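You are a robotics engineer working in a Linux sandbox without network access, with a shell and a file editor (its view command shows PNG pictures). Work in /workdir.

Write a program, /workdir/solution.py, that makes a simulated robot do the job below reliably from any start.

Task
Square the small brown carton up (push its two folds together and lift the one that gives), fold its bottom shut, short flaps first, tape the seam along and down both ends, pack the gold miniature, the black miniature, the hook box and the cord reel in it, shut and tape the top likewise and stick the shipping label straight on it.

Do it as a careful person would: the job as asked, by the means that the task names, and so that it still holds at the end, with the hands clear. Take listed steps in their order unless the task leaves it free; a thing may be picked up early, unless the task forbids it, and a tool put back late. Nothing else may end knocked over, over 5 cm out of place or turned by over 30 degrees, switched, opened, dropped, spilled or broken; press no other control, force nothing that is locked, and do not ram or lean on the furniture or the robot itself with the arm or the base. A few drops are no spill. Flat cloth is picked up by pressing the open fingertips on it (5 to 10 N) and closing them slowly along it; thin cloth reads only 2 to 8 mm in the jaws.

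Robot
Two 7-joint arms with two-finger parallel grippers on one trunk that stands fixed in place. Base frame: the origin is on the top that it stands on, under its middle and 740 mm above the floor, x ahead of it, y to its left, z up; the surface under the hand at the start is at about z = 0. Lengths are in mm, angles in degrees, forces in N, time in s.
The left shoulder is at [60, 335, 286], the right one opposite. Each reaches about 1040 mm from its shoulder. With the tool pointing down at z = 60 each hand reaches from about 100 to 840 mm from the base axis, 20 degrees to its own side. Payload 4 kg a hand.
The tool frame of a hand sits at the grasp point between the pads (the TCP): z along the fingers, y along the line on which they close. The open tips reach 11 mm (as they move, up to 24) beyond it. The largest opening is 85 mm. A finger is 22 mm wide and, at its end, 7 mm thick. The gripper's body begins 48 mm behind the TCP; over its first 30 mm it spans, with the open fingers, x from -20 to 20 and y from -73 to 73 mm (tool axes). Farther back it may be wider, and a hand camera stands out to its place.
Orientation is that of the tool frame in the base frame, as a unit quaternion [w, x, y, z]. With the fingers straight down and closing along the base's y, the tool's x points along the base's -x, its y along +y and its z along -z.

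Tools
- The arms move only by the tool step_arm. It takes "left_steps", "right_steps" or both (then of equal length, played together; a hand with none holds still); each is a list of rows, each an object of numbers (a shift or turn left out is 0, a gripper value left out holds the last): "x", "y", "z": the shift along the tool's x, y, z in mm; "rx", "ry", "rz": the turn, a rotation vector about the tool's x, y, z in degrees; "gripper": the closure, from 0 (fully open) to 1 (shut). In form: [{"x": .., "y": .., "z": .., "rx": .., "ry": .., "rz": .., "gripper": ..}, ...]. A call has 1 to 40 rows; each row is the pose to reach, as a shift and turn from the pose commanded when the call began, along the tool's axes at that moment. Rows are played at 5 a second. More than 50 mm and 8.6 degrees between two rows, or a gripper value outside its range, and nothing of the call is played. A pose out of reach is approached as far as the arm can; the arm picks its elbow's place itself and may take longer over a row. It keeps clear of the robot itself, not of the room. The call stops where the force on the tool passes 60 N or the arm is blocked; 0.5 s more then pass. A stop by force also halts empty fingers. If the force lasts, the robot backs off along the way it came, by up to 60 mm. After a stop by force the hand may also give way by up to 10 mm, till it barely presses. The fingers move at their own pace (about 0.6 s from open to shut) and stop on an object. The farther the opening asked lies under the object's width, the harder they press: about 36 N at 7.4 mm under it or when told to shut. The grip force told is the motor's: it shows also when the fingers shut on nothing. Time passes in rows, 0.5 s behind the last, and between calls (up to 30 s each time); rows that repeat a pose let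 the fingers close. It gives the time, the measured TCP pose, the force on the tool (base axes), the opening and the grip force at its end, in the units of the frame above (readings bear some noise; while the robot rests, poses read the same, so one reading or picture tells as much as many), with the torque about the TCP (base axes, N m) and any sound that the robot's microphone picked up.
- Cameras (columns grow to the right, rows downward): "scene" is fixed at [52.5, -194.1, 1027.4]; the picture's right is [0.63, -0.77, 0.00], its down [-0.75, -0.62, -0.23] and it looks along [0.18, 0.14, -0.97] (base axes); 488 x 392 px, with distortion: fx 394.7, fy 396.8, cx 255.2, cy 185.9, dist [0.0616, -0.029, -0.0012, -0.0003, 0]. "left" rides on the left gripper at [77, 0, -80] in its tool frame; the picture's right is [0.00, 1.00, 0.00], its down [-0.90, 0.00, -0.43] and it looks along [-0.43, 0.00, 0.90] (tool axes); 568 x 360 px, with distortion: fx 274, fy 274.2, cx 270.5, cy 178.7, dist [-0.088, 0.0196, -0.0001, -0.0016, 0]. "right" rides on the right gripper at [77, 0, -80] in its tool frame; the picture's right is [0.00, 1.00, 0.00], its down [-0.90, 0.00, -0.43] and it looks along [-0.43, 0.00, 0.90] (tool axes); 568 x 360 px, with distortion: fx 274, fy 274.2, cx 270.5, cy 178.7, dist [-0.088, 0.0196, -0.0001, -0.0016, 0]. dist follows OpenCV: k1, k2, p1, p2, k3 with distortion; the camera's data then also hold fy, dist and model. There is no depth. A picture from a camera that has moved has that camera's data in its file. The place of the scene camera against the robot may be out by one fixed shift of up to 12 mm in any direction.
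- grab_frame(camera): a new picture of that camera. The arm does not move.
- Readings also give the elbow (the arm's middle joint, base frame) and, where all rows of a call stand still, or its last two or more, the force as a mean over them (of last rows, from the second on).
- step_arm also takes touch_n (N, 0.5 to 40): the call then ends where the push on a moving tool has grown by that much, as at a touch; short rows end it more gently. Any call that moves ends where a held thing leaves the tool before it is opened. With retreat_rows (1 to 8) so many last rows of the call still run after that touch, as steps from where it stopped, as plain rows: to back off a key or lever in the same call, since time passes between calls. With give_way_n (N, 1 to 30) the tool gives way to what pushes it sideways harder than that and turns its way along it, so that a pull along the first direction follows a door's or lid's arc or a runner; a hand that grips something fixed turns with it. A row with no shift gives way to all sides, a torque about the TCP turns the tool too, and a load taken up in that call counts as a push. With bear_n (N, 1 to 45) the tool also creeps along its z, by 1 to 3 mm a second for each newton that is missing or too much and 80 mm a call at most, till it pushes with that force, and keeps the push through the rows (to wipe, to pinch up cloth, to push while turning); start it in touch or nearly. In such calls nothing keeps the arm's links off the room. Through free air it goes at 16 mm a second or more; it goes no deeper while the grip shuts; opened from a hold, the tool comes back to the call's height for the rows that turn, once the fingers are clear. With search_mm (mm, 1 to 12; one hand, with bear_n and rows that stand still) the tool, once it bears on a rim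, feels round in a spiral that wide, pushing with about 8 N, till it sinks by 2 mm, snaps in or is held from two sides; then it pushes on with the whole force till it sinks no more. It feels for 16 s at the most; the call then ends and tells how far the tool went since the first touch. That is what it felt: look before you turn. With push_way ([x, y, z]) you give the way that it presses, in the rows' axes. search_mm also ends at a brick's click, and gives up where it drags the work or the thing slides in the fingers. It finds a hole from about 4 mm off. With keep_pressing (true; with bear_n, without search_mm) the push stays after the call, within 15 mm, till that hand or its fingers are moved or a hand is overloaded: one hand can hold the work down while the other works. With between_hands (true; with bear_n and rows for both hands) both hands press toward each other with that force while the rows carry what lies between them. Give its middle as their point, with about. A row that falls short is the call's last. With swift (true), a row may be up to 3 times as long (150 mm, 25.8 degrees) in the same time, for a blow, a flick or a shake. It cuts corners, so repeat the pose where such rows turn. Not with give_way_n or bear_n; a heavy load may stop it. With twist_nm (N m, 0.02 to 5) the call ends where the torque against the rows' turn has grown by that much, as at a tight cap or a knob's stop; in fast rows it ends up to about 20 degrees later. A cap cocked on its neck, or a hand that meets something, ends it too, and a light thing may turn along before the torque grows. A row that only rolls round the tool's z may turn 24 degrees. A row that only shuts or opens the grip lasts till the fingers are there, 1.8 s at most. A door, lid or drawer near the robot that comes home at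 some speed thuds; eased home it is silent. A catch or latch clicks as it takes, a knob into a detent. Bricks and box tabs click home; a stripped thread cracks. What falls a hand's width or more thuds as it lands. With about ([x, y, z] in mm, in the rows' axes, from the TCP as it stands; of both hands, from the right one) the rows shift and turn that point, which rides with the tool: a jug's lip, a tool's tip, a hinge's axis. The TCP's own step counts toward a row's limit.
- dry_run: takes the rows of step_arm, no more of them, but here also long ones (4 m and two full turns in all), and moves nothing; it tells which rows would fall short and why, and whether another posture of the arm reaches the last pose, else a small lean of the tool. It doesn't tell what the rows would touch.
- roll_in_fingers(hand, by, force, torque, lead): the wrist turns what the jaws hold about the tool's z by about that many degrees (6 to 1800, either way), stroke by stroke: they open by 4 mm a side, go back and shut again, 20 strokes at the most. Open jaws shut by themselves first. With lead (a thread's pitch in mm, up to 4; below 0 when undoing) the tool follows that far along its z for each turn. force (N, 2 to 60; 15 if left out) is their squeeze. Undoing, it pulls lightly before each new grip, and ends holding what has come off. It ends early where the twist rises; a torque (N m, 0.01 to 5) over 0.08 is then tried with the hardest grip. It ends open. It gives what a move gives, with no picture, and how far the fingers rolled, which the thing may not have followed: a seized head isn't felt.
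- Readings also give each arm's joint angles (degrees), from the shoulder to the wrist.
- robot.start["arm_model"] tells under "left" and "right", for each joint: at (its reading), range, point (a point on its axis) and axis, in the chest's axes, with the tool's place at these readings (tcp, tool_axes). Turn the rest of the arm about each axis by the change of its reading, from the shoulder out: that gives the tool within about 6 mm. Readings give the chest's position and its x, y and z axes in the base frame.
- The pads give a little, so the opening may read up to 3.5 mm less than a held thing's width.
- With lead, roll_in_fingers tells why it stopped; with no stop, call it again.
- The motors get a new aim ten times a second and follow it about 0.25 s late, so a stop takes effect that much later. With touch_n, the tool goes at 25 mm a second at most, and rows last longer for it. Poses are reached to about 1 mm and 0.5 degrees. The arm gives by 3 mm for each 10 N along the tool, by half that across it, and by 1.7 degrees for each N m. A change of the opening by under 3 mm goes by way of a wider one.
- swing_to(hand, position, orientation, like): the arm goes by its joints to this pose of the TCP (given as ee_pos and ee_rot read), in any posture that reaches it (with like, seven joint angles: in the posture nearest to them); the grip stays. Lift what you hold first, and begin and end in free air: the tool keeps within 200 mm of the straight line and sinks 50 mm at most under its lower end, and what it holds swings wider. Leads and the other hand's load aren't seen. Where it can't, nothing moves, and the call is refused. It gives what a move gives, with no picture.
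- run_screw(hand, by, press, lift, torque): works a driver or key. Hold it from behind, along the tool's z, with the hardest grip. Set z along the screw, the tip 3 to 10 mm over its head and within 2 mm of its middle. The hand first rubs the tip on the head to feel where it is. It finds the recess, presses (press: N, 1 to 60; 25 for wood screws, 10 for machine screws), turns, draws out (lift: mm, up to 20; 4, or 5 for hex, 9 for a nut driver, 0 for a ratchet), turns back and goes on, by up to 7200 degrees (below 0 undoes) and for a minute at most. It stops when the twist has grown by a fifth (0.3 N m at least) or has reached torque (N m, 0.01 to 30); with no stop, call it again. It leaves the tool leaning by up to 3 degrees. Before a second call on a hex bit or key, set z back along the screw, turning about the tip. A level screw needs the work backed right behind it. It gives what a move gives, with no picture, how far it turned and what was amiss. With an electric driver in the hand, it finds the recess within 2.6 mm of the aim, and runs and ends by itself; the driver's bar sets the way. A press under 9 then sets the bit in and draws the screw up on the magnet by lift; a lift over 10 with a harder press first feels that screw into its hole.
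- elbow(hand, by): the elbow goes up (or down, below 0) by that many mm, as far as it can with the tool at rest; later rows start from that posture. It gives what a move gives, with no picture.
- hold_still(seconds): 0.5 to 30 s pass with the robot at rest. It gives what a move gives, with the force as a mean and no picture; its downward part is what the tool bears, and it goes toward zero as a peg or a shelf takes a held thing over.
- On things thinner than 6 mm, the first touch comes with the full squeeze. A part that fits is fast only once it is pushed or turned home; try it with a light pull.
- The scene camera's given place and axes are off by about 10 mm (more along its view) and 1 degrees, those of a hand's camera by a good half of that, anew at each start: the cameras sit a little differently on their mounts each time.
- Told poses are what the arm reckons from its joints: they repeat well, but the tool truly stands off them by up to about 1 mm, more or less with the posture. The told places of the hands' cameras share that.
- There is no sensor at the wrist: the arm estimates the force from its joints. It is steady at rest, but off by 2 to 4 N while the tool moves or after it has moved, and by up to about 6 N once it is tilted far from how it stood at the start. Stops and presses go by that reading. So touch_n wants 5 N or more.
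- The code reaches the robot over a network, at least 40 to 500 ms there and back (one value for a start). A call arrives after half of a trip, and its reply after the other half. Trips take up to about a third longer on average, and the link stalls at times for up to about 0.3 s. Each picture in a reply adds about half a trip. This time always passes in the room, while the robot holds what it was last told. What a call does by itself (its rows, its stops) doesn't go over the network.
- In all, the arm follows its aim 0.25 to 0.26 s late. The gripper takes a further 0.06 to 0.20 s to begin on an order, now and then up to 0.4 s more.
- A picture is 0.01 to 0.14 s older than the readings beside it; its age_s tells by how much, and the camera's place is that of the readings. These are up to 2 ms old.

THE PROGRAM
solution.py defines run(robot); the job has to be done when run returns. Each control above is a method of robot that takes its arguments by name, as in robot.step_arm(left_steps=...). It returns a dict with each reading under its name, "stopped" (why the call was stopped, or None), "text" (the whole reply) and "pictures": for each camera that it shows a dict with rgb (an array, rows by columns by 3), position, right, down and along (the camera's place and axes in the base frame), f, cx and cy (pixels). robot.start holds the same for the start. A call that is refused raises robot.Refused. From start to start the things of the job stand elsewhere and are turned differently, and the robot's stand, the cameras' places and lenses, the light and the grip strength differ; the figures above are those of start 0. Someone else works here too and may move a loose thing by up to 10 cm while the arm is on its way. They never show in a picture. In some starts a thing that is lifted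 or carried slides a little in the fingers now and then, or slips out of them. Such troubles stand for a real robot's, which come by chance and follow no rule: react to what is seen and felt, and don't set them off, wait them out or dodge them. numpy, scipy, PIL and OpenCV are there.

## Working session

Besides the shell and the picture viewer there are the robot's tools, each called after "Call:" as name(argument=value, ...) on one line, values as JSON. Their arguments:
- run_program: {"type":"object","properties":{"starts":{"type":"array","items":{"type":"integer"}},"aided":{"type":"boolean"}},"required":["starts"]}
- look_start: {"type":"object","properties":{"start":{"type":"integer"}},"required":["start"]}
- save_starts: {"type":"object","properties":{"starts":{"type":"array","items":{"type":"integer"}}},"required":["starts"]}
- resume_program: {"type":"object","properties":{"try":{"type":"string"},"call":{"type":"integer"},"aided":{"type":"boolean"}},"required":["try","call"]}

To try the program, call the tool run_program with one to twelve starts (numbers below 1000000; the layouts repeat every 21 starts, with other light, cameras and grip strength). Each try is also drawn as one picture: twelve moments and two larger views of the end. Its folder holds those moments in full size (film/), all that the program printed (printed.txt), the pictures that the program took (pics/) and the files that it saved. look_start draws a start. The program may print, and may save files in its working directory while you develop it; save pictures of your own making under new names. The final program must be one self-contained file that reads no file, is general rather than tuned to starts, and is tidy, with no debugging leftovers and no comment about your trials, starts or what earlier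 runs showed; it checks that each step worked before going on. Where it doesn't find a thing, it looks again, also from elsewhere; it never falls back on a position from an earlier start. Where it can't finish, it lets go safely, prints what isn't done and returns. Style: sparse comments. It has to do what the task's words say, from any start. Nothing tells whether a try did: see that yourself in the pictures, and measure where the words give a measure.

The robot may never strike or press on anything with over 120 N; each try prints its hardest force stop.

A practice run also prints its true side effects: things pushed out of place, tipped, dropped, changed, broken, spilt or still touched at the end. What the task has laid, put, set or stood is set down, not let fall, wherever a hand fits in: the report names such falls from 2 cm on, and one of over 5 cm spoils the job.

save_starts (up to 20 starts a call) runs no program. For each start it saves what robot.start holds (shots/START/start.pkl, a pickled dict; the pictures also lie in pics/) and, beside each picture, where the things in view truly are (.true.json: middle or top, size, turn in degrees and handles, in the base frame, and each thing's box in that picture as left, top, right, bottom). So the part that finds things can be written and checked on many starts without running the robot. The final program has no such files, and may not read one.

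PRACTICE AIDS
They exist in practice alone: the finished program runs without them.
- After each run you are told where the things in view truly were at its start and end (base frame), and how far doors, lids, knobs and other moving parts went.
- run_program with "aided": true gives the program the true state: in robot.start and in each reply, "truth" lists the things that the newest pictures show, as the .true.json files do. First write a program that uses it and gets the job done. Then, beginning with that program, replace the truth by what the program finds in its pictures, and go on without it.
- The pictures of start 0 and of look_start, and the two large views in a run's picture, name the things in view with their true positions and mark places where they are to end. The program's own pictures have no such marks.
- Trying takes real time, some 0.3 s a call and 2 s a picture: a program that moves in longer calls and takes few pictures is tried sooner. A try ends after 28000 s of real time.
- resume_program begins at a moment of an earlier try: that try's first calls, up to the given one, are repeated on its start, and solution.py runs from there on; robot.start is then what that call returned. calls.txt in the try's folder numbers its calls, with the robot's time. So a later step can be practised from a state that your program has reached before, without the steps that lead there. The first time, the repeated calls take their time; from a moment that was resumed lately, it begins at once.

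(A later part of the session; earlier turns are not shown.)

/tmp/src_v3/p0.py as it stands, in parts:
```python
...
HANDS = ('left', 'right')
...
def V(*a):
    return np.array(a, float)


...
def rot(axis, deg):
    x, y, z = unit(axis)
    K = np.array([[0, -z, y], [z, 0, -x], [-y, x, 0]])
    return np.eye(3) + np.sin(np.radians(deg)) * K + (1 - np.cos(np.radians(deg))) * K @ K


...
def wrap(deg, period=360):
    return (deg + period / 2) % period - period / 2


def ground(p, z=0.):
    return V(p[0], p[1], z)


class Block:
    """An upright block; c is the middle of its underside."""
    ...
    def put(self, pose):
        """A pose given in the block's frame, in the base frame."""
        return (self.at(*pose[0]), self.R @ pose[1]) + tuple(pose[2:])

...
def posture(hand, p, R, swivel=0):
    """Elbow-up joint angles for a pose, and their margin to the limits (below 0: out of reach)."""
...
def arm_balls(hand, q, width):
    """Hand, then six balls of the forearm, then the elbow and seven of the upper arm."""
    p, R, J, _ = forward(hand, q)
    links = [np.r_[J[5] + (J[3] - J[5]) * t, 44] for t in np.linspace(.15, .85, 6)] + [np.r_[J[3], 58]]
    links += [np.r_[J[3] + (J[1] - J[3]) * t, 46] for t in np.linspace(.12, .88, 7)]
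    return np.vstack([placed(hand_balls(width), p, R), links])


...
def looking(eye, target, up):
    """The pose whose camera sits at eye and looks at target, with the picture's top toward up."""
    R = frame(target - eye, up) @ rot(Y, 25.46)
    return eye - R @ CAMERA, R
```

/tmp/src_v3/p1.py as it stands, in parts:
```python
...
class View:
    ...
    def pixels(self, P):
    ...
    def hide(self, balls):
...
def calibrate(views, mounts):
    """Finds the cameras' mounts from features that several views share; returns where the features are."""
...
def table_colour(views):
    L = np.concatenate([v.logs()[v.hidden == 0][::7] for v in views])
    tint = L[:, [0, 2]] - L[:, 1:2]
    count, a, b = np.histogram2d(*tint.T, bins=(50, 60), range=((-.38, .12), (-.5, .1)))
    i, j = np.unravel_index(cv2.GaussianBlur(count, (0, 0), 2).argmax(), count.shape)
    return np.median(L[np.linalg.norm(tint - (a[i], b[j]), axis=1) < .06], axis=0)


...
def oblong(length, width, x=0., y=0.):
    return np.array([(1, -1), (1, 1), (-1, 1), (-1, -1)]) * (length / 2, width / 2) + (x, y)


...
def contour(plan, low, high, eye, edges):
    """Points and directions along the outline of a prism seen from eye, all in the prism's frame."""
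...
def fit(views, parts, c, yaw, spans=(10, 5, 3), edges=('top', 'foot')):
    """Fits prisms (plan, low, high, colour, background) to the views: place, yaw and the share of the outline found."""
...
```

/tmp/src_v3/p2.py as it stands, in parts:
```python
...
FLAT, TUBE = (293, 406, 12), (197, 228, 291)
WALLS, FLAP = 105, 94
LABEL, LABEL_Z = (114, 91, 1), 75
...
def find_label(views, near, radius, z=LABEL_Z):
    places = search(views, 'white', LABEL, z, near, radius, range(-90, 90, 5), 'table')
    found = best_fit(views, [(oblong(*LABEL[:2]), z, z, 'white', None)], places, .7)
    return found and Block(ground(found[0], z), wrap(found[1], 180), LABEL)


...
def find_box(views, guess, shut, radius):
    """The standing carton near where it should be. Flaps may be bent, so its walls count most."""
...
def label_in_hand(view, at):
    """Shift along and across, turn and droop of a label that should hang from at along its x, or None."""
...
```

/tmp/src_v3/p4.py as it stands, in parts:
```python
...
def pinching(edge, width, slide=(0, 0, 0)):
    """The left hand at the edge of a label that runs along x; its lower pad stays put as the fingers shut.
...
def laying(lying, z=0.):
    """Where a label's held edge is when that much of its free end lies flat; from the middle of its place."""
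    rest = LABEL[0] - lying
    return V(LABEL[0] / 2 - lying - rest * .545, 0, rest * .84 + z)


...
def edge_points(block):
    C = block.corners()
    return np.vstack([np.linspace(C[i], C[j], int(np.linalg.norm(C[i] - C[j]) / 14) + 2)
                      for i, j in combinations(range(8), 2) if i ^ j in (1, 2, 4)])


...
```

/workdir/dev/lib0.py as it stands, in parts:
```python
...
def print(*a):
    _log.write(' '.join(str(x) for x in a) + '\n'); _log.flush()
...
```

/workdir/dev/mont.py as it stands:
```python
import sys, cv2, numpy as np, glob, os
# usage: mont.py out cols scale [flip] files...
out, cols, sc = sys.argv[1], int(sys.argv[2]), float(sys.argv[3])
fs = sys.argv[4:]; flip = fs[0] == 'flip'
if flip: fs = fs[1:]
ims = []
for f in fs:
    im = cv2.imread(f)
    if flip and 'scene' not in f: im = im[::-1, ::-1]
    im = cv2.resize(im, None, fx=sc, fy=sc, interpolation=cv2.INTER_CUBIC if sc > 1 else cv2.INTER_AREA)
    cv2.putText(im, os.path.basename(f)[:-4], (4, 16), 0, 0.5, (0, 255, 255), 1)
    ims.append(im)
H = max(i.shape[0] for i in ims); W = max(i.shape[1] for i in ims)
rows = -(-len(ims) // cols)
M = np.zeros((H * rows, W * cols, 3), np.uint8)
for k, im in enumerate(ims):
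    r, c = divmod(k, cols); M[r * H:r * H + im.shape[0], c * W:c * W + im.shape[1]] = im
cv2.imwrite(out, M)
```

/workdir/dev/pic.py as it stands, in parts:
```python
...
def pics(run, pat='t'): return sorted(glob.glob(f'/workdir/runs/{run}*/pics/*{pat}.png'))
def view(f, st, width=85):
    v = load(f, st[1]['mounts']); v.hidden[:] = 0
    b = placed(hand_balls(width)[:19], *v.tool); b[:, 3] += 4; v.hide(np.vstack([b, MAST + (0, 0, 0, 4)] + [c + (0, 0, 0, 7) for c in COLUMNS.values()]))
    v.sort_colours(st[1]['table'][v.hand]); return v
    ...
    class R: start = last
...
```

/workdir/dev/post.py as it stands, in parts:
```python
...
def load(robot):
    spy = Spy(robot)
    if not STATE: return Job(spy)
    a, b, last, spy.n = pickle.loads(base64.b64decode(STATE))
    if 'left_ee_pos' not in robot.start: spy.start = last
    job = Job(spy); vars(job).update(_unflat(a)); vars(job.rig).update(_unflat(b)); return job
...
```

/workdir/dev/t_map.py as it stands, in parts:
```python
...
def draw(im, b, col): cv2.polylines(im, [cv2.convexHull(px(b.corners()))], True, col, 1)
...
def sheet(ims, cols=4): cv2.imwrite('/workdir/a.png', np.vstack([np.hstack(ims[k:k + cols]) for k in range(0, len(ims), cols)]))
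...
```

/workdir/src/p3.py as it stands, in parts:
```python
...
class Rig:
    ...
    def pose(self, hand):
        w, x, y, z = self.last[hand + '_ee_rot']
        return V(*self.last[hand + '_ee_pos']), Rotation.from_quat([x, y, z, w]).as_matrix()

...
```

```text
truly, at the end (base frame, mm): small brown carton middle [142.0, -101.0, 52.0], turned 88.0 degrees; shipping label middle [192.0, -102.0, 105.0], turned 178.0 degrees; small brown carton left top flap middle [235.0, -164.0, 99.0], turned to 89.8 degrees (shut 90.0, open 0.0); small brown carton left wall middle [235.0, -213.0, 52.0], turned to 88.0 degrees (shut 90.0, open 0.0); small brown carton back top flap middle [288.0, -99.0, 103.0], turned to 90.0 degrees (shut 90.0, open 0.0); small brown carton front top flap middle [190.0, -102.0, 103.0], turned to 90.1 degrees (shut 90.0, open 0.0); label feeder middle [365.0, -346.0, 38.0], turned -90.0 degrees; small brown carton back wall middle [336.0, -101.0, 52.0], turned to 92.0 degrees (shut 90.0, open 0.0); small brown carton right top flap middle [243.0, -37.0, 99.0], turned to 89.8 degrees (shut 90.0, open 0.0); carton leaflet middle [540.0, -166.0, 133.0], turned -90.0 degrees; red tape gun middle [129.0, -480.0, 29.0], turned 5.0 degrees; small brown carton right wall middle [243.0, 11.0, 52.0], turned to 88.0 degrees (shut 90.0, open 0.0); order board middle [371.0, 190.0, 6.0], turned -63.0 degrees
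truly, parts that move: small brown carton back top flap turns from 90 (shut) to 0 (open) degrees: 0 at the start, -5.7 to 90.2 on the way, 90 at the end; small brown carton front top flap turns from 90 (shut) to 0 (open) degrees: 0 at the start, -0.4 to 90.3 on the way, 90.1 at the end; small brown carton left top flap turns from 90 (shut) to 0 (open) degrees: 0 at the start, 0 to 93.9 on the way, 89.8 at the end; small brown carton back wall turns from 90 (shut) to 0 (open) degrees: 178 at the start, 47.3 to 178 on the way, 92 at the end; small brown carton back bottom flap turns from 90 (shut) to 0 (open) degrees: 0 at the start, -1 to 90.2 on the way, 90 at the end; small brown carton left wall turns from 90 (shut) to 0 (open) degrees: 2 at the start, 2 to 132.7 on the way, 88 at the end; small brown carton right top flap turns from 90 (shut) to 0 (open) degrees: -0 at the start, -0 to 93.6 on the way, 89.8 at the end; small brown carton right wall turns from 90 (shut) to 0 (open) degrees: 2 at the start, 2 to 132.7 on the way, 88 at the end

start 77: the program ran to its end; ended at 1253 s after 417 calls; force stops 0; side effects: none; picture: runs/067_start77/film.png
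truly, at the start (base frame, mm): gold miniature middle [329.0, 178.0, 51.0], turned -95.0 degrees; small brown carton inside top [114.0, -38.0, 99.0], turned -104.0 degrees; black miniature middle [264.0, 183.0, 51.0], turned -95.0 degrees; hook box middle [117.0, 196.0, 24.0], turned -95.0 degrees; cord reel middle [195.0, 189.0, 30.0], turned -95.0 degrees; shipping label middle [320.0, -266.0, 75.0], turned -93.0 degrees; carton leaflet middle [570.0, -52.0, 133.0], turned -90.0 degrees; order board middle [219.0, 187.0, 6.0], turned -95.0 degrees; small brown carton left top flap middle [253.0, -56.0, 9.0], turned to 0.0 degrees (shut 90.0, open 0.0); blue team shirt middle [654.0, 271.0, 31.0], its own corners (two of the hem, then the upper outer ends) [[686.0, 282.0, 9.0], [660.0, 289.0, 1.0], [596.0, 357.0, 1.0], [681.0, 171.0, 2.0]], the middle of its top edge [610.0, 254.0, 2.0], 21% lying open; small brown carton front top flap middle [253.0, -72.0, 2.0], turned to 0.0 degrees (shut 90.0, open 0.0); label feeder middle [346.0, -267.0, 38.0], turned -93.0 degrees; small brown carton left wall middle [161.0, -34.0, 9.0], turned to 2.0 degrees (shut 90.0, open 0.0)
truly, at the end (base frame, mm): small brown carton middle [131.0, -64.0, 52.0], turned 88.0 degrees; shipping label middle [181.0, -66.0, 105.0], turned 179.0 degrees; small brown carton left top flap middle [224.0, -129.0, 99.0], turned to 89.8 degrees (shut 90.0, open 0.0); small brown carton left wall middle [224.0, -177.0, 52.0], turned to 88.4 degrees (shut 90.0, open 0.0); small brown carton back top flap middle [277.0, -65.0, 103.0], turned to 90.0 degrees (shut 90.0, open 0.0); small brown carton front top flap middle [179.0, -66.0, 103.0], turned to 90.1 degrees (shut 90.0, open 0.0);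 label feeder middle [346.0, -267.0, 38.0], turned -93.0 degrees; small brown carton back wall middle [325.0, -67.0, 52.0], turned to 91.6 degrees (shut 90.0, open 0.0); small brown carton right top flap middle [232.0, -2.0, 99.0], turned to 89.8 degrees (shut 90.0, open 0.0); red tape gun middle [191.0, -438.0, 29.0], turned 26.0 degrees; small brown carton right wall middle [233.0, 46.0, 52.0], turned to 88.4 degrees (shut 90.0, open 0.0); order board middle [226.0, 206.0, 6.0], turned -101.0 degrees; carton leaflet middle [570.0, -52.0, 133.0], turned -90.0 degrees
truly, parts that move: small brown carton left top flap turns from 90 (shut) to 0 (open) degrees: 0 at the start, 0 to 93.7 on the way, 89.8 at the end; small brown carton front top flap turns from 90 (shut) to 0 (open) degrees: 0 at the start, -0.5 to 90.3 on the way, 90.1 at the end; small brown carton left wall turns from 90 (shut) to 0 (open) degrees: 2 at the start, 2 to 135 on the way, 88.4 at the end; small brown carton back top flap turns from 90 (shut) to 0 (open) degrees: 0 at the start, -5.6 to 90.2 on the way, 90 at the end; small brown carton back wall turns from 90 (shut) to 0 (open) degrees: 178 at the start, 45 to 178 on the way, 91.6 at the end; small brown carton left bottom flap turns from 90 (shut) to 0 (open) degrees: 0 at the start, 0 to 94.3 on the way, 89.8 at the end; small brown carton front bottom flap turns from 90 (shut) to 0 (open) degrees: 0 at the start, -4.8 to 90.2 on the way, 90 at the end; small brown carton right top flap turns from 90 (shut) to 0 (open) degrees: -0 at the start, -1.4 to 94.4 on the way, 89.8 at the end
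the black miniature isn't where it was
the cord reel isn't where it was

start 63: the program ran to its end; ended at 1158 s after 425 calls; force stops 0; side effects: none; picture: runs/067_start63/film.png
truly, at the start (base frame, mm): small brown carton middle [132.0, -104.0, 2.0], turned -98.0 degrees; gold miniature middle [44.0, 195.0, 51.0], turned 89.0 degrees; small brown carton inside top [88.0, -98.0, 99.0], turned -98.0 degrees; black miniature middle [109.0, 194.0, 51.0], turned 89.0 degrees; hook box middle [257.0, 192.0, 24.0], turned 89.0 degrees; cord reel middle [178.0, 193.0, 30.0], turned 89.0 degrees; shipping label middle [312.0, -312.0, 75.0], turned -86.0 degrees; carton leaflet middle [583.0, -138.0, 133.0], turned -88.0 degrees; label feeder middle [338.0, -310.0, 38.0], turned -86.0 degrees; order board middle [154.0, 194.0, 6.0], turned 89.0 degrees; small brown carton left top flap middle [228.0, -102.0, 9.0], turned to 0.0 degrees (shut 90.0, open 0.0); small brown carton front top flap middle [230.0, -117.0, 2.0], turned to 0.0 degrees (shut 90.0, open 0.0); small brown carton back top flap middle [205.0, -306.0, 12.0], turned to 0.0 degrees (shut 90.0, open 0.0)
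truly, at the end (base frame, mm): small brown carton middle [123.0, -95.0, 52.0], turned 87.0 degrees; shipping label middle [171.0, -95.0, 105.0], turned 171.0 degrees; small brown carton left top flap middle [215.0, -161.0, 99.0], turned to 89.8 degrees (shut 90.0, open 0.0); small brown carton left wall middle [214.0, -209.0, 52.0], turned to 88.0 degrees (shut 90.0, open 0.0); small brown carton back top flap middle [268.0, -97.0, 103.0], turned to 90.0 degrees (shut 90.0, open 0.0); small brown carton front top flap middle [171.0, -98.0, 103.0], turned to 90.1 degrees (shut 90.0, open 0.0); label feeder middle [338.0, -310.0, 38.0], turned -86.0 degrees; small brown carton back wall middle [317.0, -100.0, 52.0], turned to 92.0 degrees (shut 90.0, open 0.0); small brown carton right top flap middle [225.0, -34.0, 99.0], turned to 89.8 degrees (shut 90.0, open 0.0); red tape gun middle [139.0, -495.0, 29.0], turned 6.0 degrees; small brown carton right wall middle [226.0, 14.0, 52.0], turned to 88.0 degrees (shut 90.0, open 0.0); carton leaflet middle [583.0, -138.0, 133.0], turned -88.0 degrees; order board middle [154.0, 194.0, 6.0], turned 89.0 degrees
truly, parts that move: small brown carton left top flap turns from 90 (shut) to 0 (open) degrees: 0 at the start, 0 to 93.6 on the way, 89.8 at the end; small brown carton front top flap turns from 90 (shut) to 0 (open) degrees: 0 at the start, -0.3 to 90.3 on the way, 90.1 at the end; small brown carton back top flap turns from 90 (shut) to 0 (open) degrees: 0 at the start, -4.9 to 90.2 on the way, 90 at the end; small brown carton back wall turns from 90 (shut) to 0 (open) degrees: 178 at the start, 47.5 to 178 on the way, 92 at the end; small brown carton back bottom flap turns from 90 (shut) to 0 (open) degrees: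 0 at the start, -1.1 to 90.3 on the way, 90 at the end; small brown carton left wall turns from 90 (shut) to 0 (open) degrees: 2 at the start, 2 to 132.5 on the way, 88 at the end; small brown carton left bottom flap turns from 90 (shut) to 0 (open) degrees: 0 at the start, 0 to 93.8 on the way, 89.8 at the end; small brown carton front bottom flap turns from 90 (shut) to 0 (open) degrees: 0 at the start, -5.4 to 90.2 on the way, 90 at the end
the hook box wasn't caught
```

```bash
cd /workdir; cp solution.py /tmp/solution_067.py; ls runs/067_start63 runs/067_start63/film; ls runs/067_start63/pics | grep -v json | tail -12; ls runs/067_start71/pics | grep -v json | tail -8; tail -48 runs/067_start63/calls.txt | cut -c1-200
```

```text
runs/067_start63:
calls.txt
film
film.png
pics
printed.txt
solution.py

runs/067_start63/film:
00_0s.png
01_47s.png
02_97s.png
03_136s.png
04_201s.png
05_290s.png
06_367s.png
07_510s.png
08_704s.png
09_914s.png
10_1014s.png
11_1158s.png
377_right.png
381_right.png
389_right.png
417_right.png
428_left.png
432_right.png
434_right.png
436_right.png
438_right.png
451_right.png
476_right.png
478_right.png
411_left.png
414_right.png
416_right.png
418_right.png
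420_right.png
433_right.png
457_right.png
459_right.png
378 1009.5 s grab_frame
379 1012.2 s swing_to
380 1013.8 s step_arm
381 1014.0 s grab_frame
382 1020.9 s swing_to
383 1021.1 s grab_frame
384 1025.1 s swing_to
385 1025.3 s grab_frame
386 1030.3 s swing_to
387 1030.4 s grab_frame
388 1032.5 s swing_to
389 1036.7 s swing_to
390 1040.8 s swing_to
391 1045.0 s swing_to
392 1046.7 s step_arm
393 1049.5 s step_arm
394 1053.2 s step_arm
395 1055.4 s step_arm
396 1063.3 s step_arm
397 1069.3 s step_arm
398 1075.3 s swing_to
399 1075.5 s grab_frame
400 1077.9 s step_arm
401 1083.2 s step_arm
402 1085.1 s swing_to
403 1087.0 s swing_to
404 1089.1 s step_arm
405 1091.1 s step_arm
406 1092.6 s step_arm
407 1097.2 s step_arm
408 1098.5 s step_arm
409 1104.8 s swing_to
410 1111.2 s swing_to
411 1113.6 s step_arm
412 1115.0 s step_arm
413 1118.3 s step_arm
414 1123.0 s step_arm
415 1127.9 s step_arm
416 1132.8 s step_arm
417 1137.8 s step_arm
418 1140.9 s step_arm
419 1145.1 s swing_to
420 1149.2 s swing_to
421 1151.5 s swing_to
422 1153.5 s step_arm
423 1153.7 s grab_frame
424 1157.4 s swing_to
425 1157.6 s grab_frame
```

View /workdir/runs/067_start63/film.png

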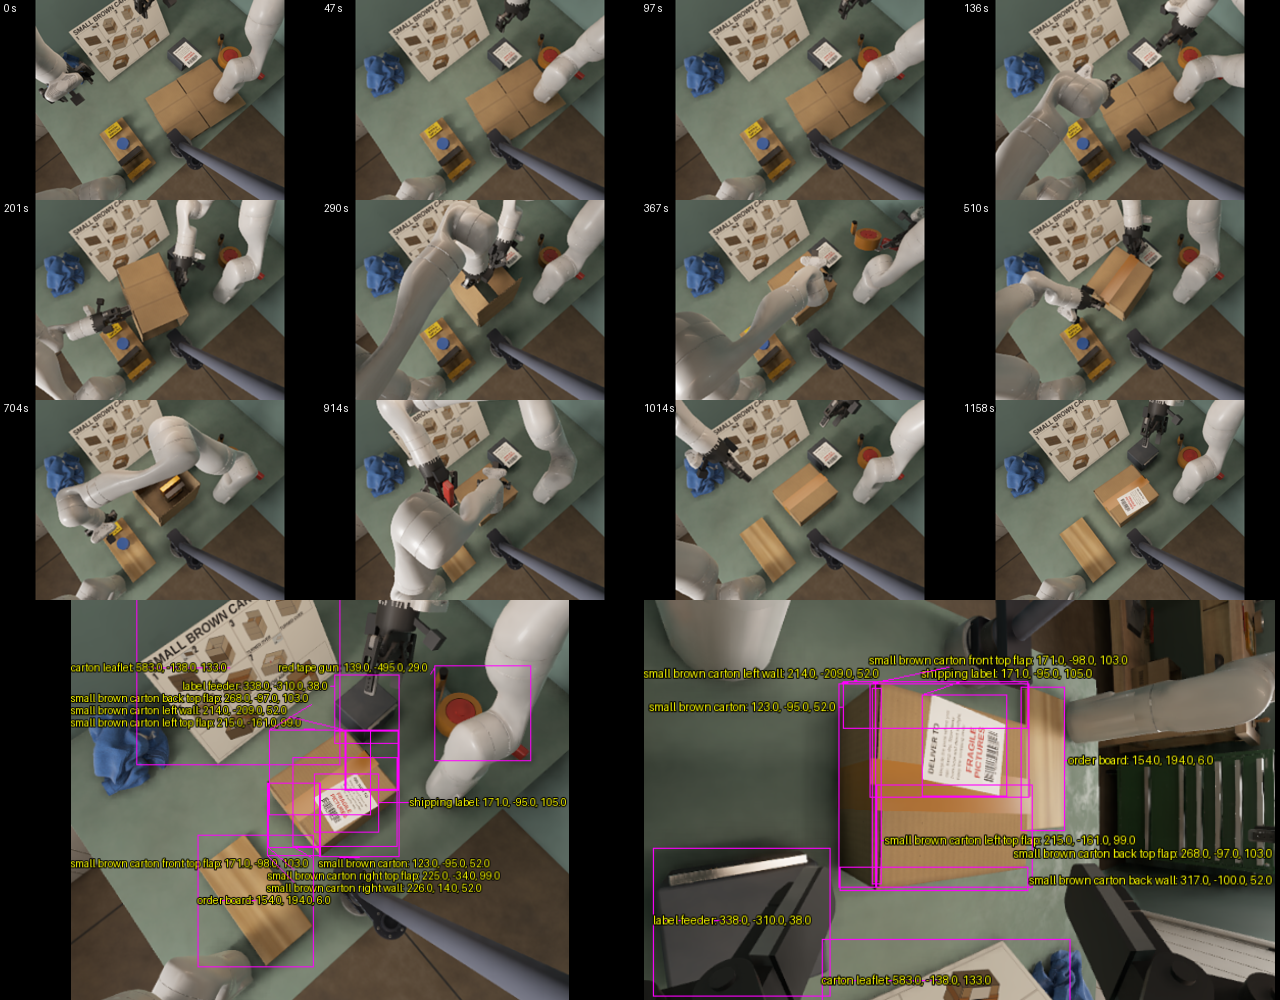

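```bash
cd /workdir; for s in 62 65 68 69 71 75 78 81 82 72 77 63; do ls runs/067_start$s/pics/*t.png | tail -3 | head -1; done > /tmp/l.txt; cat /tmp/l.txt | tr '\n' ' '; python3 dev/mont.py m0.png 3 0.75 $(cat /tmp/l.txt); cat dev/data.py
```

```text
runs/067_start62/pics/420_right.png runs/067_start65/pics/432_right.png runs/067_start68/pics/421_right.png runs/067_start69/pics/421_right.png runs/067_start71/pics/433_right.png runs/067_start75/pics/418_right.png runs/067_start78/pics/442_right.png runs/067_start81/pics/426_right.png runs/067_start82/pics/428_right.png runs/067_start72/pics/419_right.png runs/067_start77/pics/441_right.png runs/067_start63/pics/451_right.png import sys, json, glob, os, time, numpy as np, cv2
np.set_printoptions(precision=1, suppress=True, linewidth=170)
exec(''.join(open(f'/workdir/src/{p}.py').read() for p in ('p0', 'p1', 'p2')))
def load(f, mounts):
    d = json.load(open(f[:-4] + '.json')); d['rgb'] = cv2.imread(f)[:, :, ::-1].copy(); h = 'left' if 'left' in f else 'right'
    v = View(d, mounts[h]); v.name = os.path.basename(f)[:-4]; v.hand = h
    p, R = v.told; Rt = R @ np.array([[0, 1, 0], [-.903, 0, -.43], [-.43, 0, .903]]); v.tool = p - Rt @ CAMERA, Rt
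    b = placed(hand_balls(85)[:19], *v.tool); b[:, 3] += 4; v.hide(b)
    for y in (-330, 330): v.hide(np.array([(60, y, z, 55) for z in range(60, 330, 30)]))
    return v
def run_views(d, mounts=None):
    mounts = mounts or {h: np.zeros(6) for h in HANDS}
    return [load(f, mounts) for f in sorted(glob.glob(d + '/pics/*t.png'))], mounts
from lay import carton
def ready(d):
    m = {h: V(*x) for h, x in json.load(open(d + '/mounts.json')).items()}; vs, _ = run_views(d, m)
    for h in HANDS:
        t = table_colour([v for v in vs if v.hand == h])
        for v in vs:
            if v.hand == h: v.sort_colours(t)
    return vs, json.load(open(d + '/truth.json'))
def paint(v):
    out = np.zeros_like(v.rgb)
    for n, col in dict(table=(0, 110, 0), card=(60, 110, 170), yellow=(0, 255, 255), dark=(90, 90, 90), blue=(255, 60, 0), white=(255, 255, 255), red=(0, 0, 255)).items(): out[v.maps[n] > .5] = col
    return out
def sheet(ims, cols, sc=1., out='/workdir/m0.png'):
    ims = [cv2.resize(np.ascontiguousarray(i), None, fx=sc, fy=sc, interpolation=cv2.INTER_AREA if sc < 1 else cv2.INTER_CUBIC) for i in ims]
    while len(ims) % cols: ims.append(ims[0] * 0)
    cv2.imwrite(out, np.vstack([np.hstack(ims[i:i + cols]) for i in range(0, len(ims), cols)]))
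def draw(v, P, im=None, col=(255, 0, 255)):
    im = np.ascontiguousarray(v.rgb[..., ::-1]) if im is None else im
    for u in v.pixels(np.asarray(P, float)).reshape(-1, 2): cv2.circle(im, tuple(np.int32(np.clip(u, -999, 999) * 16).tolist()), 12, col, -1, cv2.LINE_AA, 4)
    return im
```

View /workdir/m0.png

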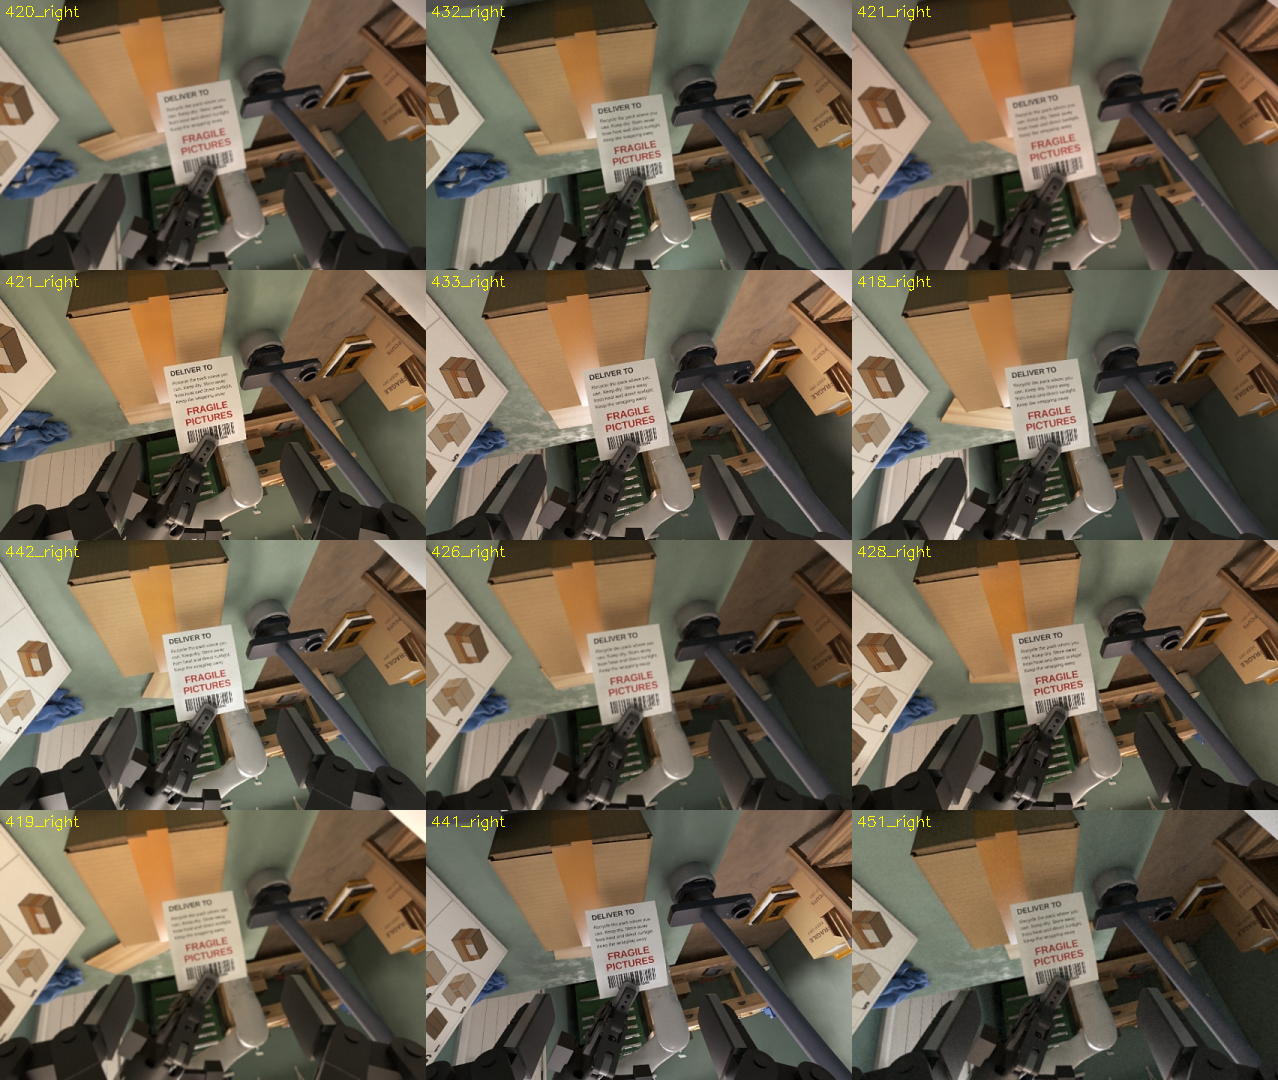

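```bash
cd /workdir; cat > /tmp/b1.py <<'E'
exec(open('/workdir/dev/pic.py').read())
def prep(run):
    d=glob.glob(f'/workdir/runs/{run}*')[0]
    if os.path.exists(d+'/prep.pkl'): return pickle.load(open(d+'/prep.pkl','rb'))
    m={h:np.zeros(6) for h in HANDS}
    fs=sorted(glob.glob(d+'/pics/*t.png'))[:10]
    vs=[load(f,m) for f in fs]; calibrate(vs,list(m.values()))
    st=(None,dict(mounts=m,table={h:table_colour([v for v in vs if v.hand==h]) for h in HANDS}))
    pickle.dump(st,open(d+'/prep.pkl','wb')); return st
E
cat > /tmp/b2.py <<'E'
exec(open('/tmp/b1.py').read())
ims=[]
for s,c,yaw in ((62,(227,-100),-1.2),(65,(233,-99),-1),(68,(241,-96),-1),(69,(230,-96),0),(71,(243.5,-100.5),-1),(75,(242,-99),-1),(78,(243,-100),0),(81,(242,-102),-2),(82,(242,-95),-2),(72,(239,-101),-1),(77,(228,-66),-1),(63,(220,-97.5),-2)):
    st=prep(f'067_start{s}'); f=pics(f'067_start{s}')[-3]; v=view(f,st)
    box=Block((*c,0),yaw,(197,228,105)); goal=Block(box.at(-47,0,WALLS),box.yaw-90,LABEL)
    at=Block(goal.at(*laying(0,50)),goal.yaw,LABEL)
    x=label_in_hand(v,at); print(s,x)
    P,D=contour(oblong(*LABEL[:2],LABEL[0]/2),0,0,999*Z+50*X,['top'])
    if x is None: x=np.zeros(4)
    Q=at.at()+(P@rot(Z,x[2]).T+ground(x))@(at.R@rot(Y,59+x[3])).T
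    c=np.int32(v.pixels(Q).mean(0)); ims.append(draw(v,Q)[c[1]-85:c[1]+85,c[0]-75:c[0]+75])
sheet(ims,4,2)
E
python3 /tmp/b2.py
```

```text
62 [-1.6  2.8  0.9 -6.5]
65 [-4.5  1.8 -0.4 -5.2]
68 [-2.   0.8  1.  -7.3]
69 [-2.4 -1.8 -0.1 -5.6]
71 [ -6.5  -1.5   7.4 -20.8]
75 [-2.6  3.2 -1.1 -5.1]
78 [-3.2 -1.1 -0.4 -5.6]
81 [-1.7  3.6  1.  -6.8]
82 [-1.4  2.6  0.6 -6.8]
72 [-2.1  2.2  0.5 -6.3]
77 [-2.2  0.8  0.2 -5.1]
63 [-1.5  8.1  1.9 -5.9]
```

View /workdir/m0.png

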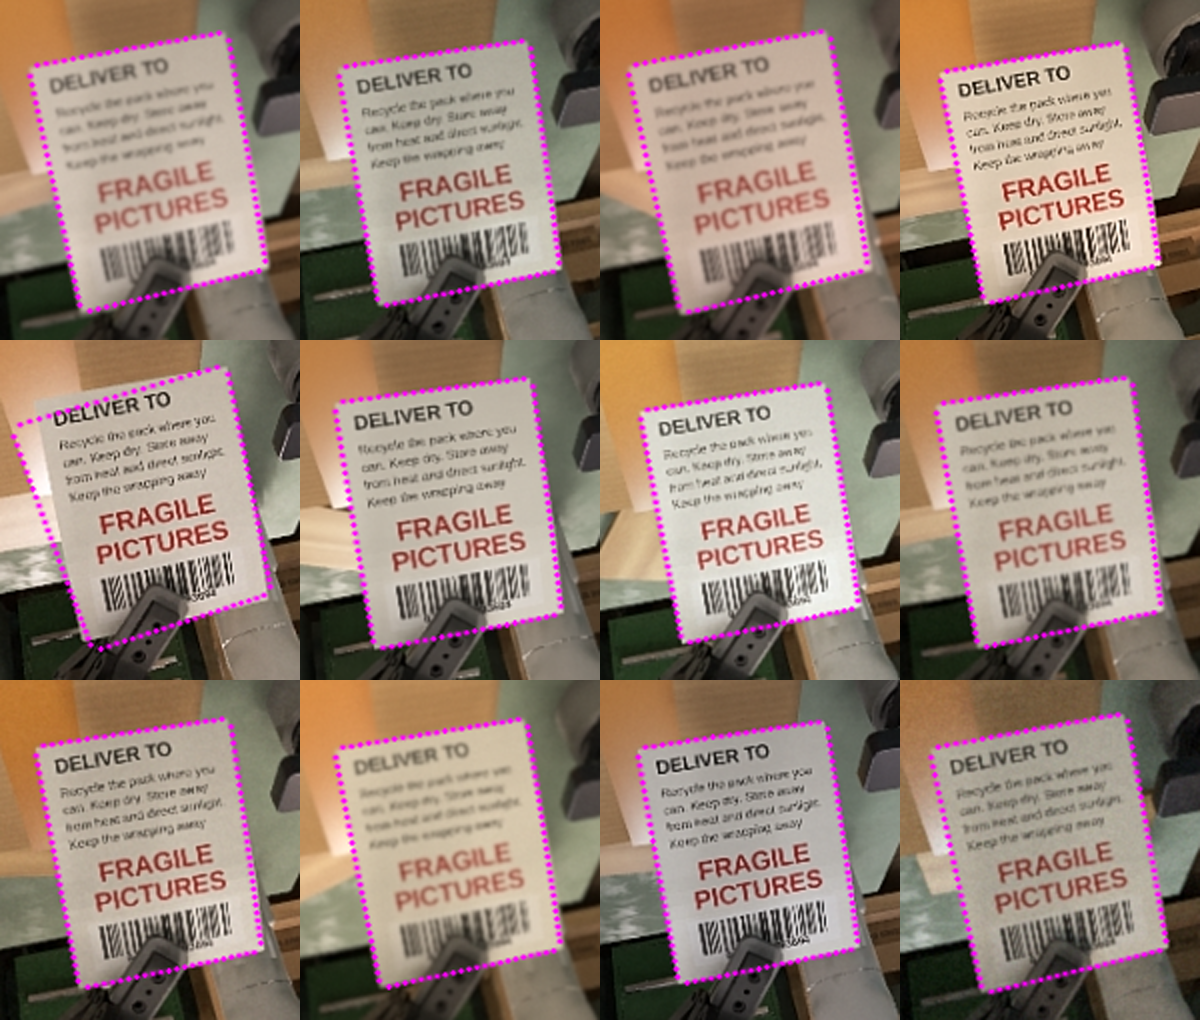

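```bash
cd /workdir; cat > /tmp/b3.py <<'E'
exec(open('/tmp/b1.py').read())
run='067_start63'; st=prep(run); fs=pics(run); print([os.path.basename(f) for f in fs[-9:]], st[1]['mounts'])
vs=[view(f,st) for f in fs[-7:-4]]
g=Block((220,-97.5,0),-2,(197,228,105))
for d in ((0,0,0),(5,5,2),(-5,5,-2),(8,0,0)):
    b=find_box(vs,Block(g.c+V(d[0],d[1],0),g.yaw+d[2],g.size),True,20); print(b.c,b.yaw)
goal=Block(b.at(-47,0,WALLS),b.yaw-90,LABEL); at=Block(goal.at(*laying(0,50)),goal.yaw,LABEL)
v=view(fs[-3],st)
for k in range(12):
    r=np.random.default_rng(k); a=Block(at.c+r.normal(0,1.5,3),at.yaw+r.normal(0,.5),LABEL); print(label_in_hand(v,a))
print(v.tool[0], looking(goal.at(250,30,230),goal.at(25,0,100),Z)[0], v.told[0], goal.at(250,30,230))
sheet([cv2.imread(f) for f in fs[-7:]],3,.75)
E
python3 /tmp/b3.py
```

```text
['417_right.png', '428_left.png', '432_right.png', '434_right.png', '436_right.png', '438_right.png', '451_right.png', '476_right.png', '478_right.png'] {'left': array([-0.1,  0.2, -0.3,  2.2, -2.8,  0.4]), 'right': array([ 0. ,  0. ,  0.6, -1.5,  0.2,  7.1])}
[227.6 -97.4   0. ] 0.3883974706485196
[227.6 -97.5   0. ] 0.30002657333765015
[227.7 -97.6   0. ] 0.26650948336129304
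[227.6 -97.6   0. ] 0.2874240986482155
[-1.5  0.7  0.4 -3.6]
[-1.2  0.4  0.8 -4.8]
[-3.2  0.4  1.2 -4.3]
[-3.6 -2.1  0.6 -1.6]
[-0.1  1.9  0.2 -2.9]
[-3.5  2.1  0.3 -3. ]
[-3.9 -0.5  0.4 -7.3]
[-2.3  0.9  0.7 -4.7]
[-5.   3.5  0.5 -3.8]
[-4.   2.3  0.2 -5.3]
[-3.7  2.6  0.3 -3.9]
[ 0.4  0.9  0.5 -4.6]
[ 205.4 -238.5  312.8] [ 201.8 -274.4  252.2] [ 210.7 -347.   335.8] [ 211.9 -347.7  335. ]
```

View /workdir/m0.png

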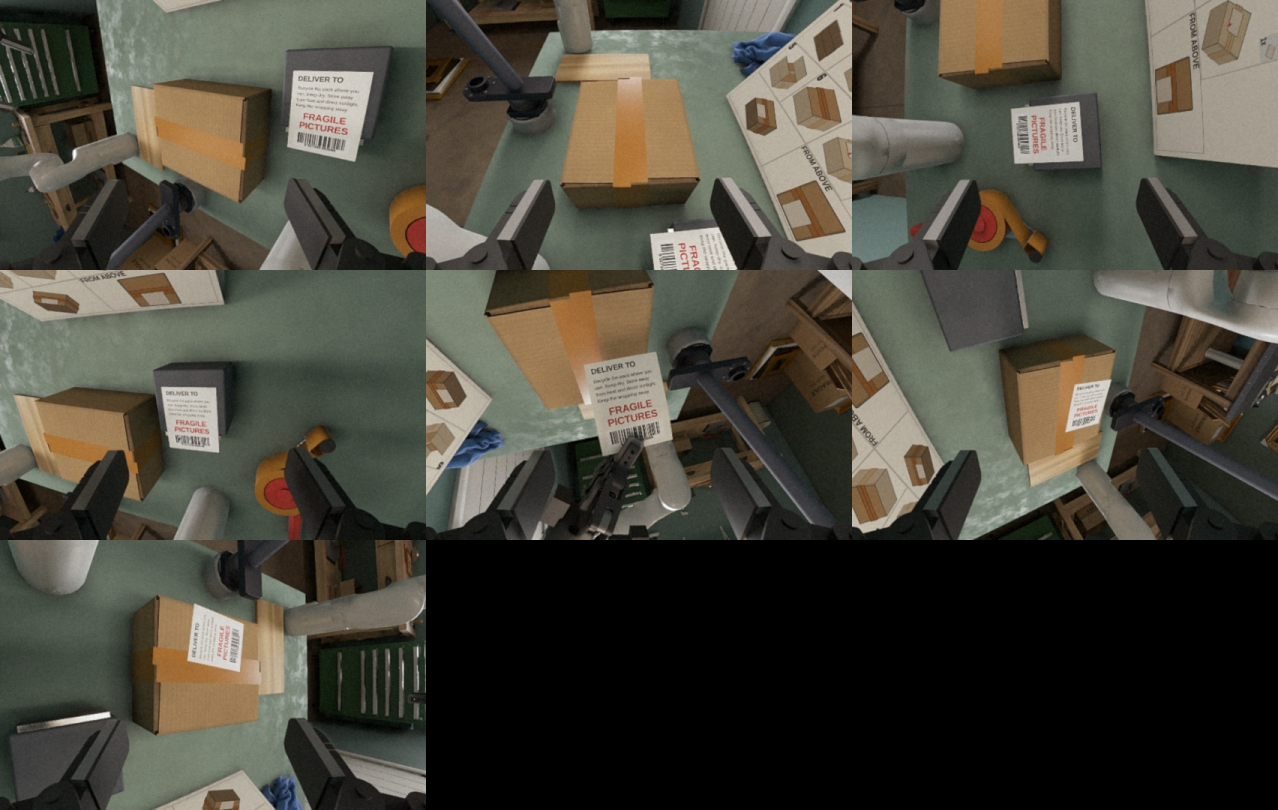

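```bash
cd /workdir; cat > /tmp/b4.py <<'E'
exec(open('/tmp/b1.py').read())
ims=[]
for s in (63,62,65,68,69,71,75,78,81,82,72,77):
    run=f'067_start{s}'; st=prep(run); fs=pics(run)
    k=max(i for i,f in enumerate(fs) if 'left' in f)
    vs=[view(f,st) for f in fs[k:k+3]]
    g=Block((235,-66 if s==77 else -98,0),0,(197,228,105))
    b=find_box(vs,g,True,20)
    v=view(fs[-3],st)
    c,yaw,sh=fit([v],[(oblong(*TUBE[:2]),0,105,'card','any')],b.c,b.yaw,(14,7,3),('inner','top'))
    e=find_box([view(f,st) for f in fs[-2:]],b,True,20)
    l=find_label([view(f,st) for f in fs[-2:]],e.at(-47,0),30,106)
    print(s,b.c,round(b.yaw,1),'hang',c,round(yaw,1),round(sh,2),'end',e.c,round(e.yaw,1),'label',l.c,round(wrap(l.yaw-90,180),1))
    if s in (63,62): ims.append(draw(v,edge_points(b)))
sheet(ims,2,1.1)
E
python3 /tmp/b4.py
```

```text
63 [228.  -98.1   0. ] -0.1 hang [225.8 -93.3   0. ] 0.6 0.46 end [219.5 -96.7   0. ] -2.7 label [170.9 -95.5 106. ] -8.6
62 [ 229.5 -101.6    0. ] 0.3 hang [228.5 -96.6   0. ] 2.1 0.45 end [ 227.4 -100.     0. ] -1.5 label [ 180.2 -101.7  106. ] -2.2
65 [ 234.1 -100.1    0. ] -0.6 hang [233.5 -96.4   0. ] 0.0 0.52 end [233.4 -96.9   0. ] -1.9 label [184.4 -99.9 106. ] -2.4
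68 [241.7 -97.9   0. ] -0.1 hang [239.8 -92.6   0. ] 1.1 0.52 end [240.1 -95.5   0. ] -1.3 label [192.8 -97.6 106. ] -1.4
69 [229.  -98.4   0. ] -0.1 hang [226.7 -95.1   0. ] 0.1 0.45 end [229.8 -95.9   0. ] -1.0 label [182.  -98.7 106. ] -0.4
71 [ 245.3 -101.8    0. ] -0.2 hang [244.  -98.1   0. ] 0.5 0.49 end [243.5 -97.    0. ] -1.6 label [ 195.4 -100.3  106. ] -7.3
75 [ 243.2 -100.5    0. ] -0.7 hang [242.3 -96.1   0. ] -0.1 0.45 end [242.3 -97.7   0. ] -2.0 label [ 194.4 -100.2  106. ] -1.7
78 [ 241.7 -101.8    0. ] -0.2 hang [239.6 -97.7   0. ] -0.7 0.52 end [ 241.7 -100.6    0. ] -0.6 label [ 195.2 -101.7  106. ] -0.5
81 [ 245.6 -103.5    0. ] -0.3 hang [243.3 -98.8   0. ] 0.6 0.48 end [ 242.  -100.7    0. ] -2.0 label [ 195.1 -103.8  106. ] -3.2
82 [243.3 -97.5   0. ] -0.7 hang [242.1 -92.2   0. ] 0.9 0.41 end [241.5 -94.6   0. ] -2.5 label [193.7 -96.6 106. ] -2.6
72 [ 241.4 -102.8    0. ] -0.1 hang [238.7 -97.9   0. ] 1.7 0.42 end [238.8 -99.9   0. ] -1.8 label [ 191.8 -102.8  106. ] -2.0
77 [229.3 -67.5   0. ] -0.5 hang [227.9 -63.6   0. ] -0.8 0.49 end [227.3 -63.3   0. ] -1.9 label [180.2 -65.9 106. ] -1.4
```

View /workdir/m0.png

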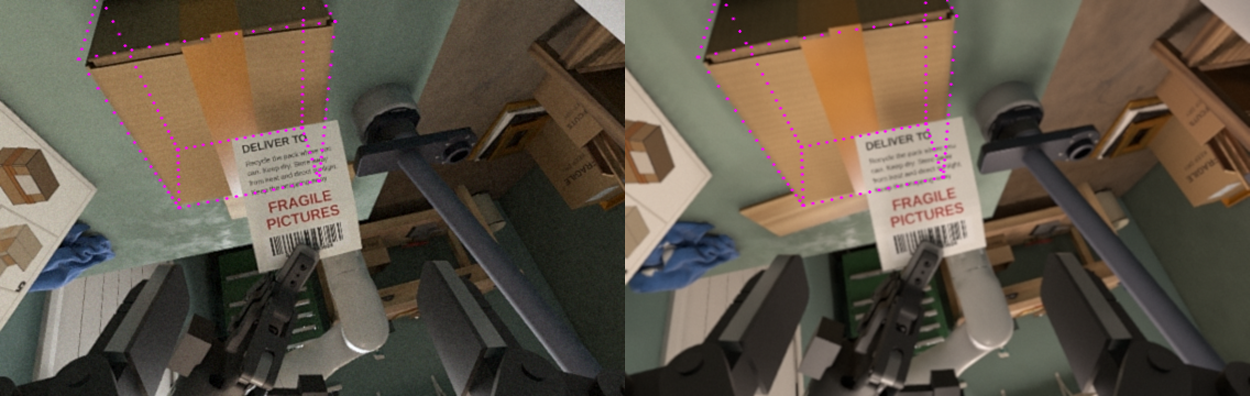

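```bash
cd /workdir; cat > /tmp/b5.py <<'E'
exec(open('/tmp/b1.py').read())
def cases():
    f='/tmp/cases.pkl'
    if os.path.exists(f): return pickle.load(open(f,'rb'))
    out=[]
    for run in sorted(glob.glob('/workdir/runs/06[67]_start*')):
        run=os.path.basename(run)
        if run in ('066_start51','066_start56'): continue
        st=prep(run); fs=pics(run)
        k=max(i for i,f in enumerate(fs) if 'left' in f)
        vs=[view(f,st) for f in fs[k:k+3]]
        g=Block((235,-66 if run[-2:] in ('77','56') else -98,0),0,(197,228,105))
        b=find_box(vs,g,True,20); out.append((run,fs[-3],b.c,b.yaw))
    pickle.dump(out,open(f,'wb')); return out
def case(run,f,c,yaw):
    st=prep(run); box=Block(c,yaw,(197,228,105)); goal=Block(box.at(-47,0,WALLS),box.yaw-90,LABEL)
    v=view(f,st); pose=goal.put(pinching(laying(0,50),0)); v.hide(arm_balls('left',posture('left',*pose[:2])[0],0)+(0,0,0,8))
    return v,Block(goal.at(*laying(0,50)),goal.yaw,LABEL)
E
cat > /tmp/b6.py <<'E'
exec(open('/tmp/b5.py').read())
ims=[]
for cs in cases():
    v,at=case(*cs); r=np.random.default_rng(0)
    xs=[label_in_hand(v,Block(at.c+r.normal(0,1.5,3),at.yaw,LABEL)) for k in range(10)]
    print(cs[0],[None if x is None else round(float(x[2]),1) for x in xs])
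    if cs[0][-2:] in ('63','71'): im=v.rgb[...,::-1].copy(); im[v.hidden>0]//=2; ims+= [im, np.uint8(np.dstack([v.maps['paper']*255]*3))]
sheet(ims,2,1)
E
python3 /tmp/b6.py
```

```text
066_start42 [-0.3, -0.3, -0.4, -0.3, -0.4, -0.3, -0.4, -0.3, -0.4, -0.3]
066_start43 [0.5, 0.5, 0.4, 0.5, 0.4, 0.5, 0.4, 0.5, 0.4, 0.5]
066_start45 [0.1, 0.1, 0.0, 0.1, 0.0, 0.1, 0.0, 0.1, 0.0, 0.1]
066_start46 [-0.1, -0.1, 5.1, 5.0, 5.1, -0.1, -0.2, 5.1, -0.2, -0.1]
066_start49 [0.3, 0.3, 0.2, 0.3, 0.2, 0.3, 0.2, 0.3, 0.2, 0.3]
066_start52 [-0.0, 0.0, -0.1, -0.0, -0.1, -0.0, -0.1, 0.0, -0.1, -0.0]
066_start53 [-0.5, -0.5, -0.5, -0.5, -0.5, -0.5, -0.5, -0.5, -0.5, -0.5]
066_start55 [-0.6, -0.5, -0.6, -0.6, -0.6, -0.6, -0.6, -0.5, -0.6, -0.6]
066_start58 [-0.0, 0.0, -0.1, -0.0, -0.0, -0.0, -0.0, 0.0, -0.0, 0.0]
066_start59 [0.2, 0.2, 0.1, 0.2, 0.1, 0.1, 0.1, 0.2, 0.1, 0.2]
067_start62 [0.0, 0.0, -0.0, 0.0, -0.0, 0.0, -0.0, 0.0, -0.0, 0.0]
067_start63 [6.5, 6.4, 0.6, 0.7, 0.7, 0.7, 0.6, 0.7, 0.6, 0.7]
067_start65 [-0.6, -0.6, -0.7, -0.6, -0.6, -0.6, -0.6, -0.6, -0.6, -0.6]
067_start68 [0.5, 0.5, 0.4, 0.5, 0.5, 0.5, 0.5, 0.5, 0.5, 0.5]
067_start69 [0.0, 0.0, -0.1, 0.0, -0.0, 0.0, -0.0, 0.0, -0.0, 0.0]
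067_start71 [6.7, 6.8, 7.0, 6.8, 7.0, 6.8, 7.0, 6.8, 6.8, 6.8]
067_start72 [-0.0, -0.0, -0.1, -0.0, -0.1, -0.0, -0.1, -0.0, -0.1, -0.0]
067_start75 [-1.2, -1.2, -1.3, -1.2, -1.2, -1.2, -1.3, -1.2, -1.2, -1.2]
067_start77 [-0.1, -0.1, -0.1, -0.1, -0.1, -0.1, -0.1, -0.1, -0.1, -0.1]
067_start78 [-0.2, -0.2, -0.2, -0.2, -0.2, -0.2, -0.2, -0.2, -0.2, -0.2]
067_start81 [-0.0, 0.0, -0.1, -0.0, -0.1, -0.0, -0.1, 0.0, -0.0, -0.0]
067_start82 [-0.1, -0.1, -0.2, -0.1, -0.2, -0.2, -0.2, -0.1, -0.2, -0.1]
```

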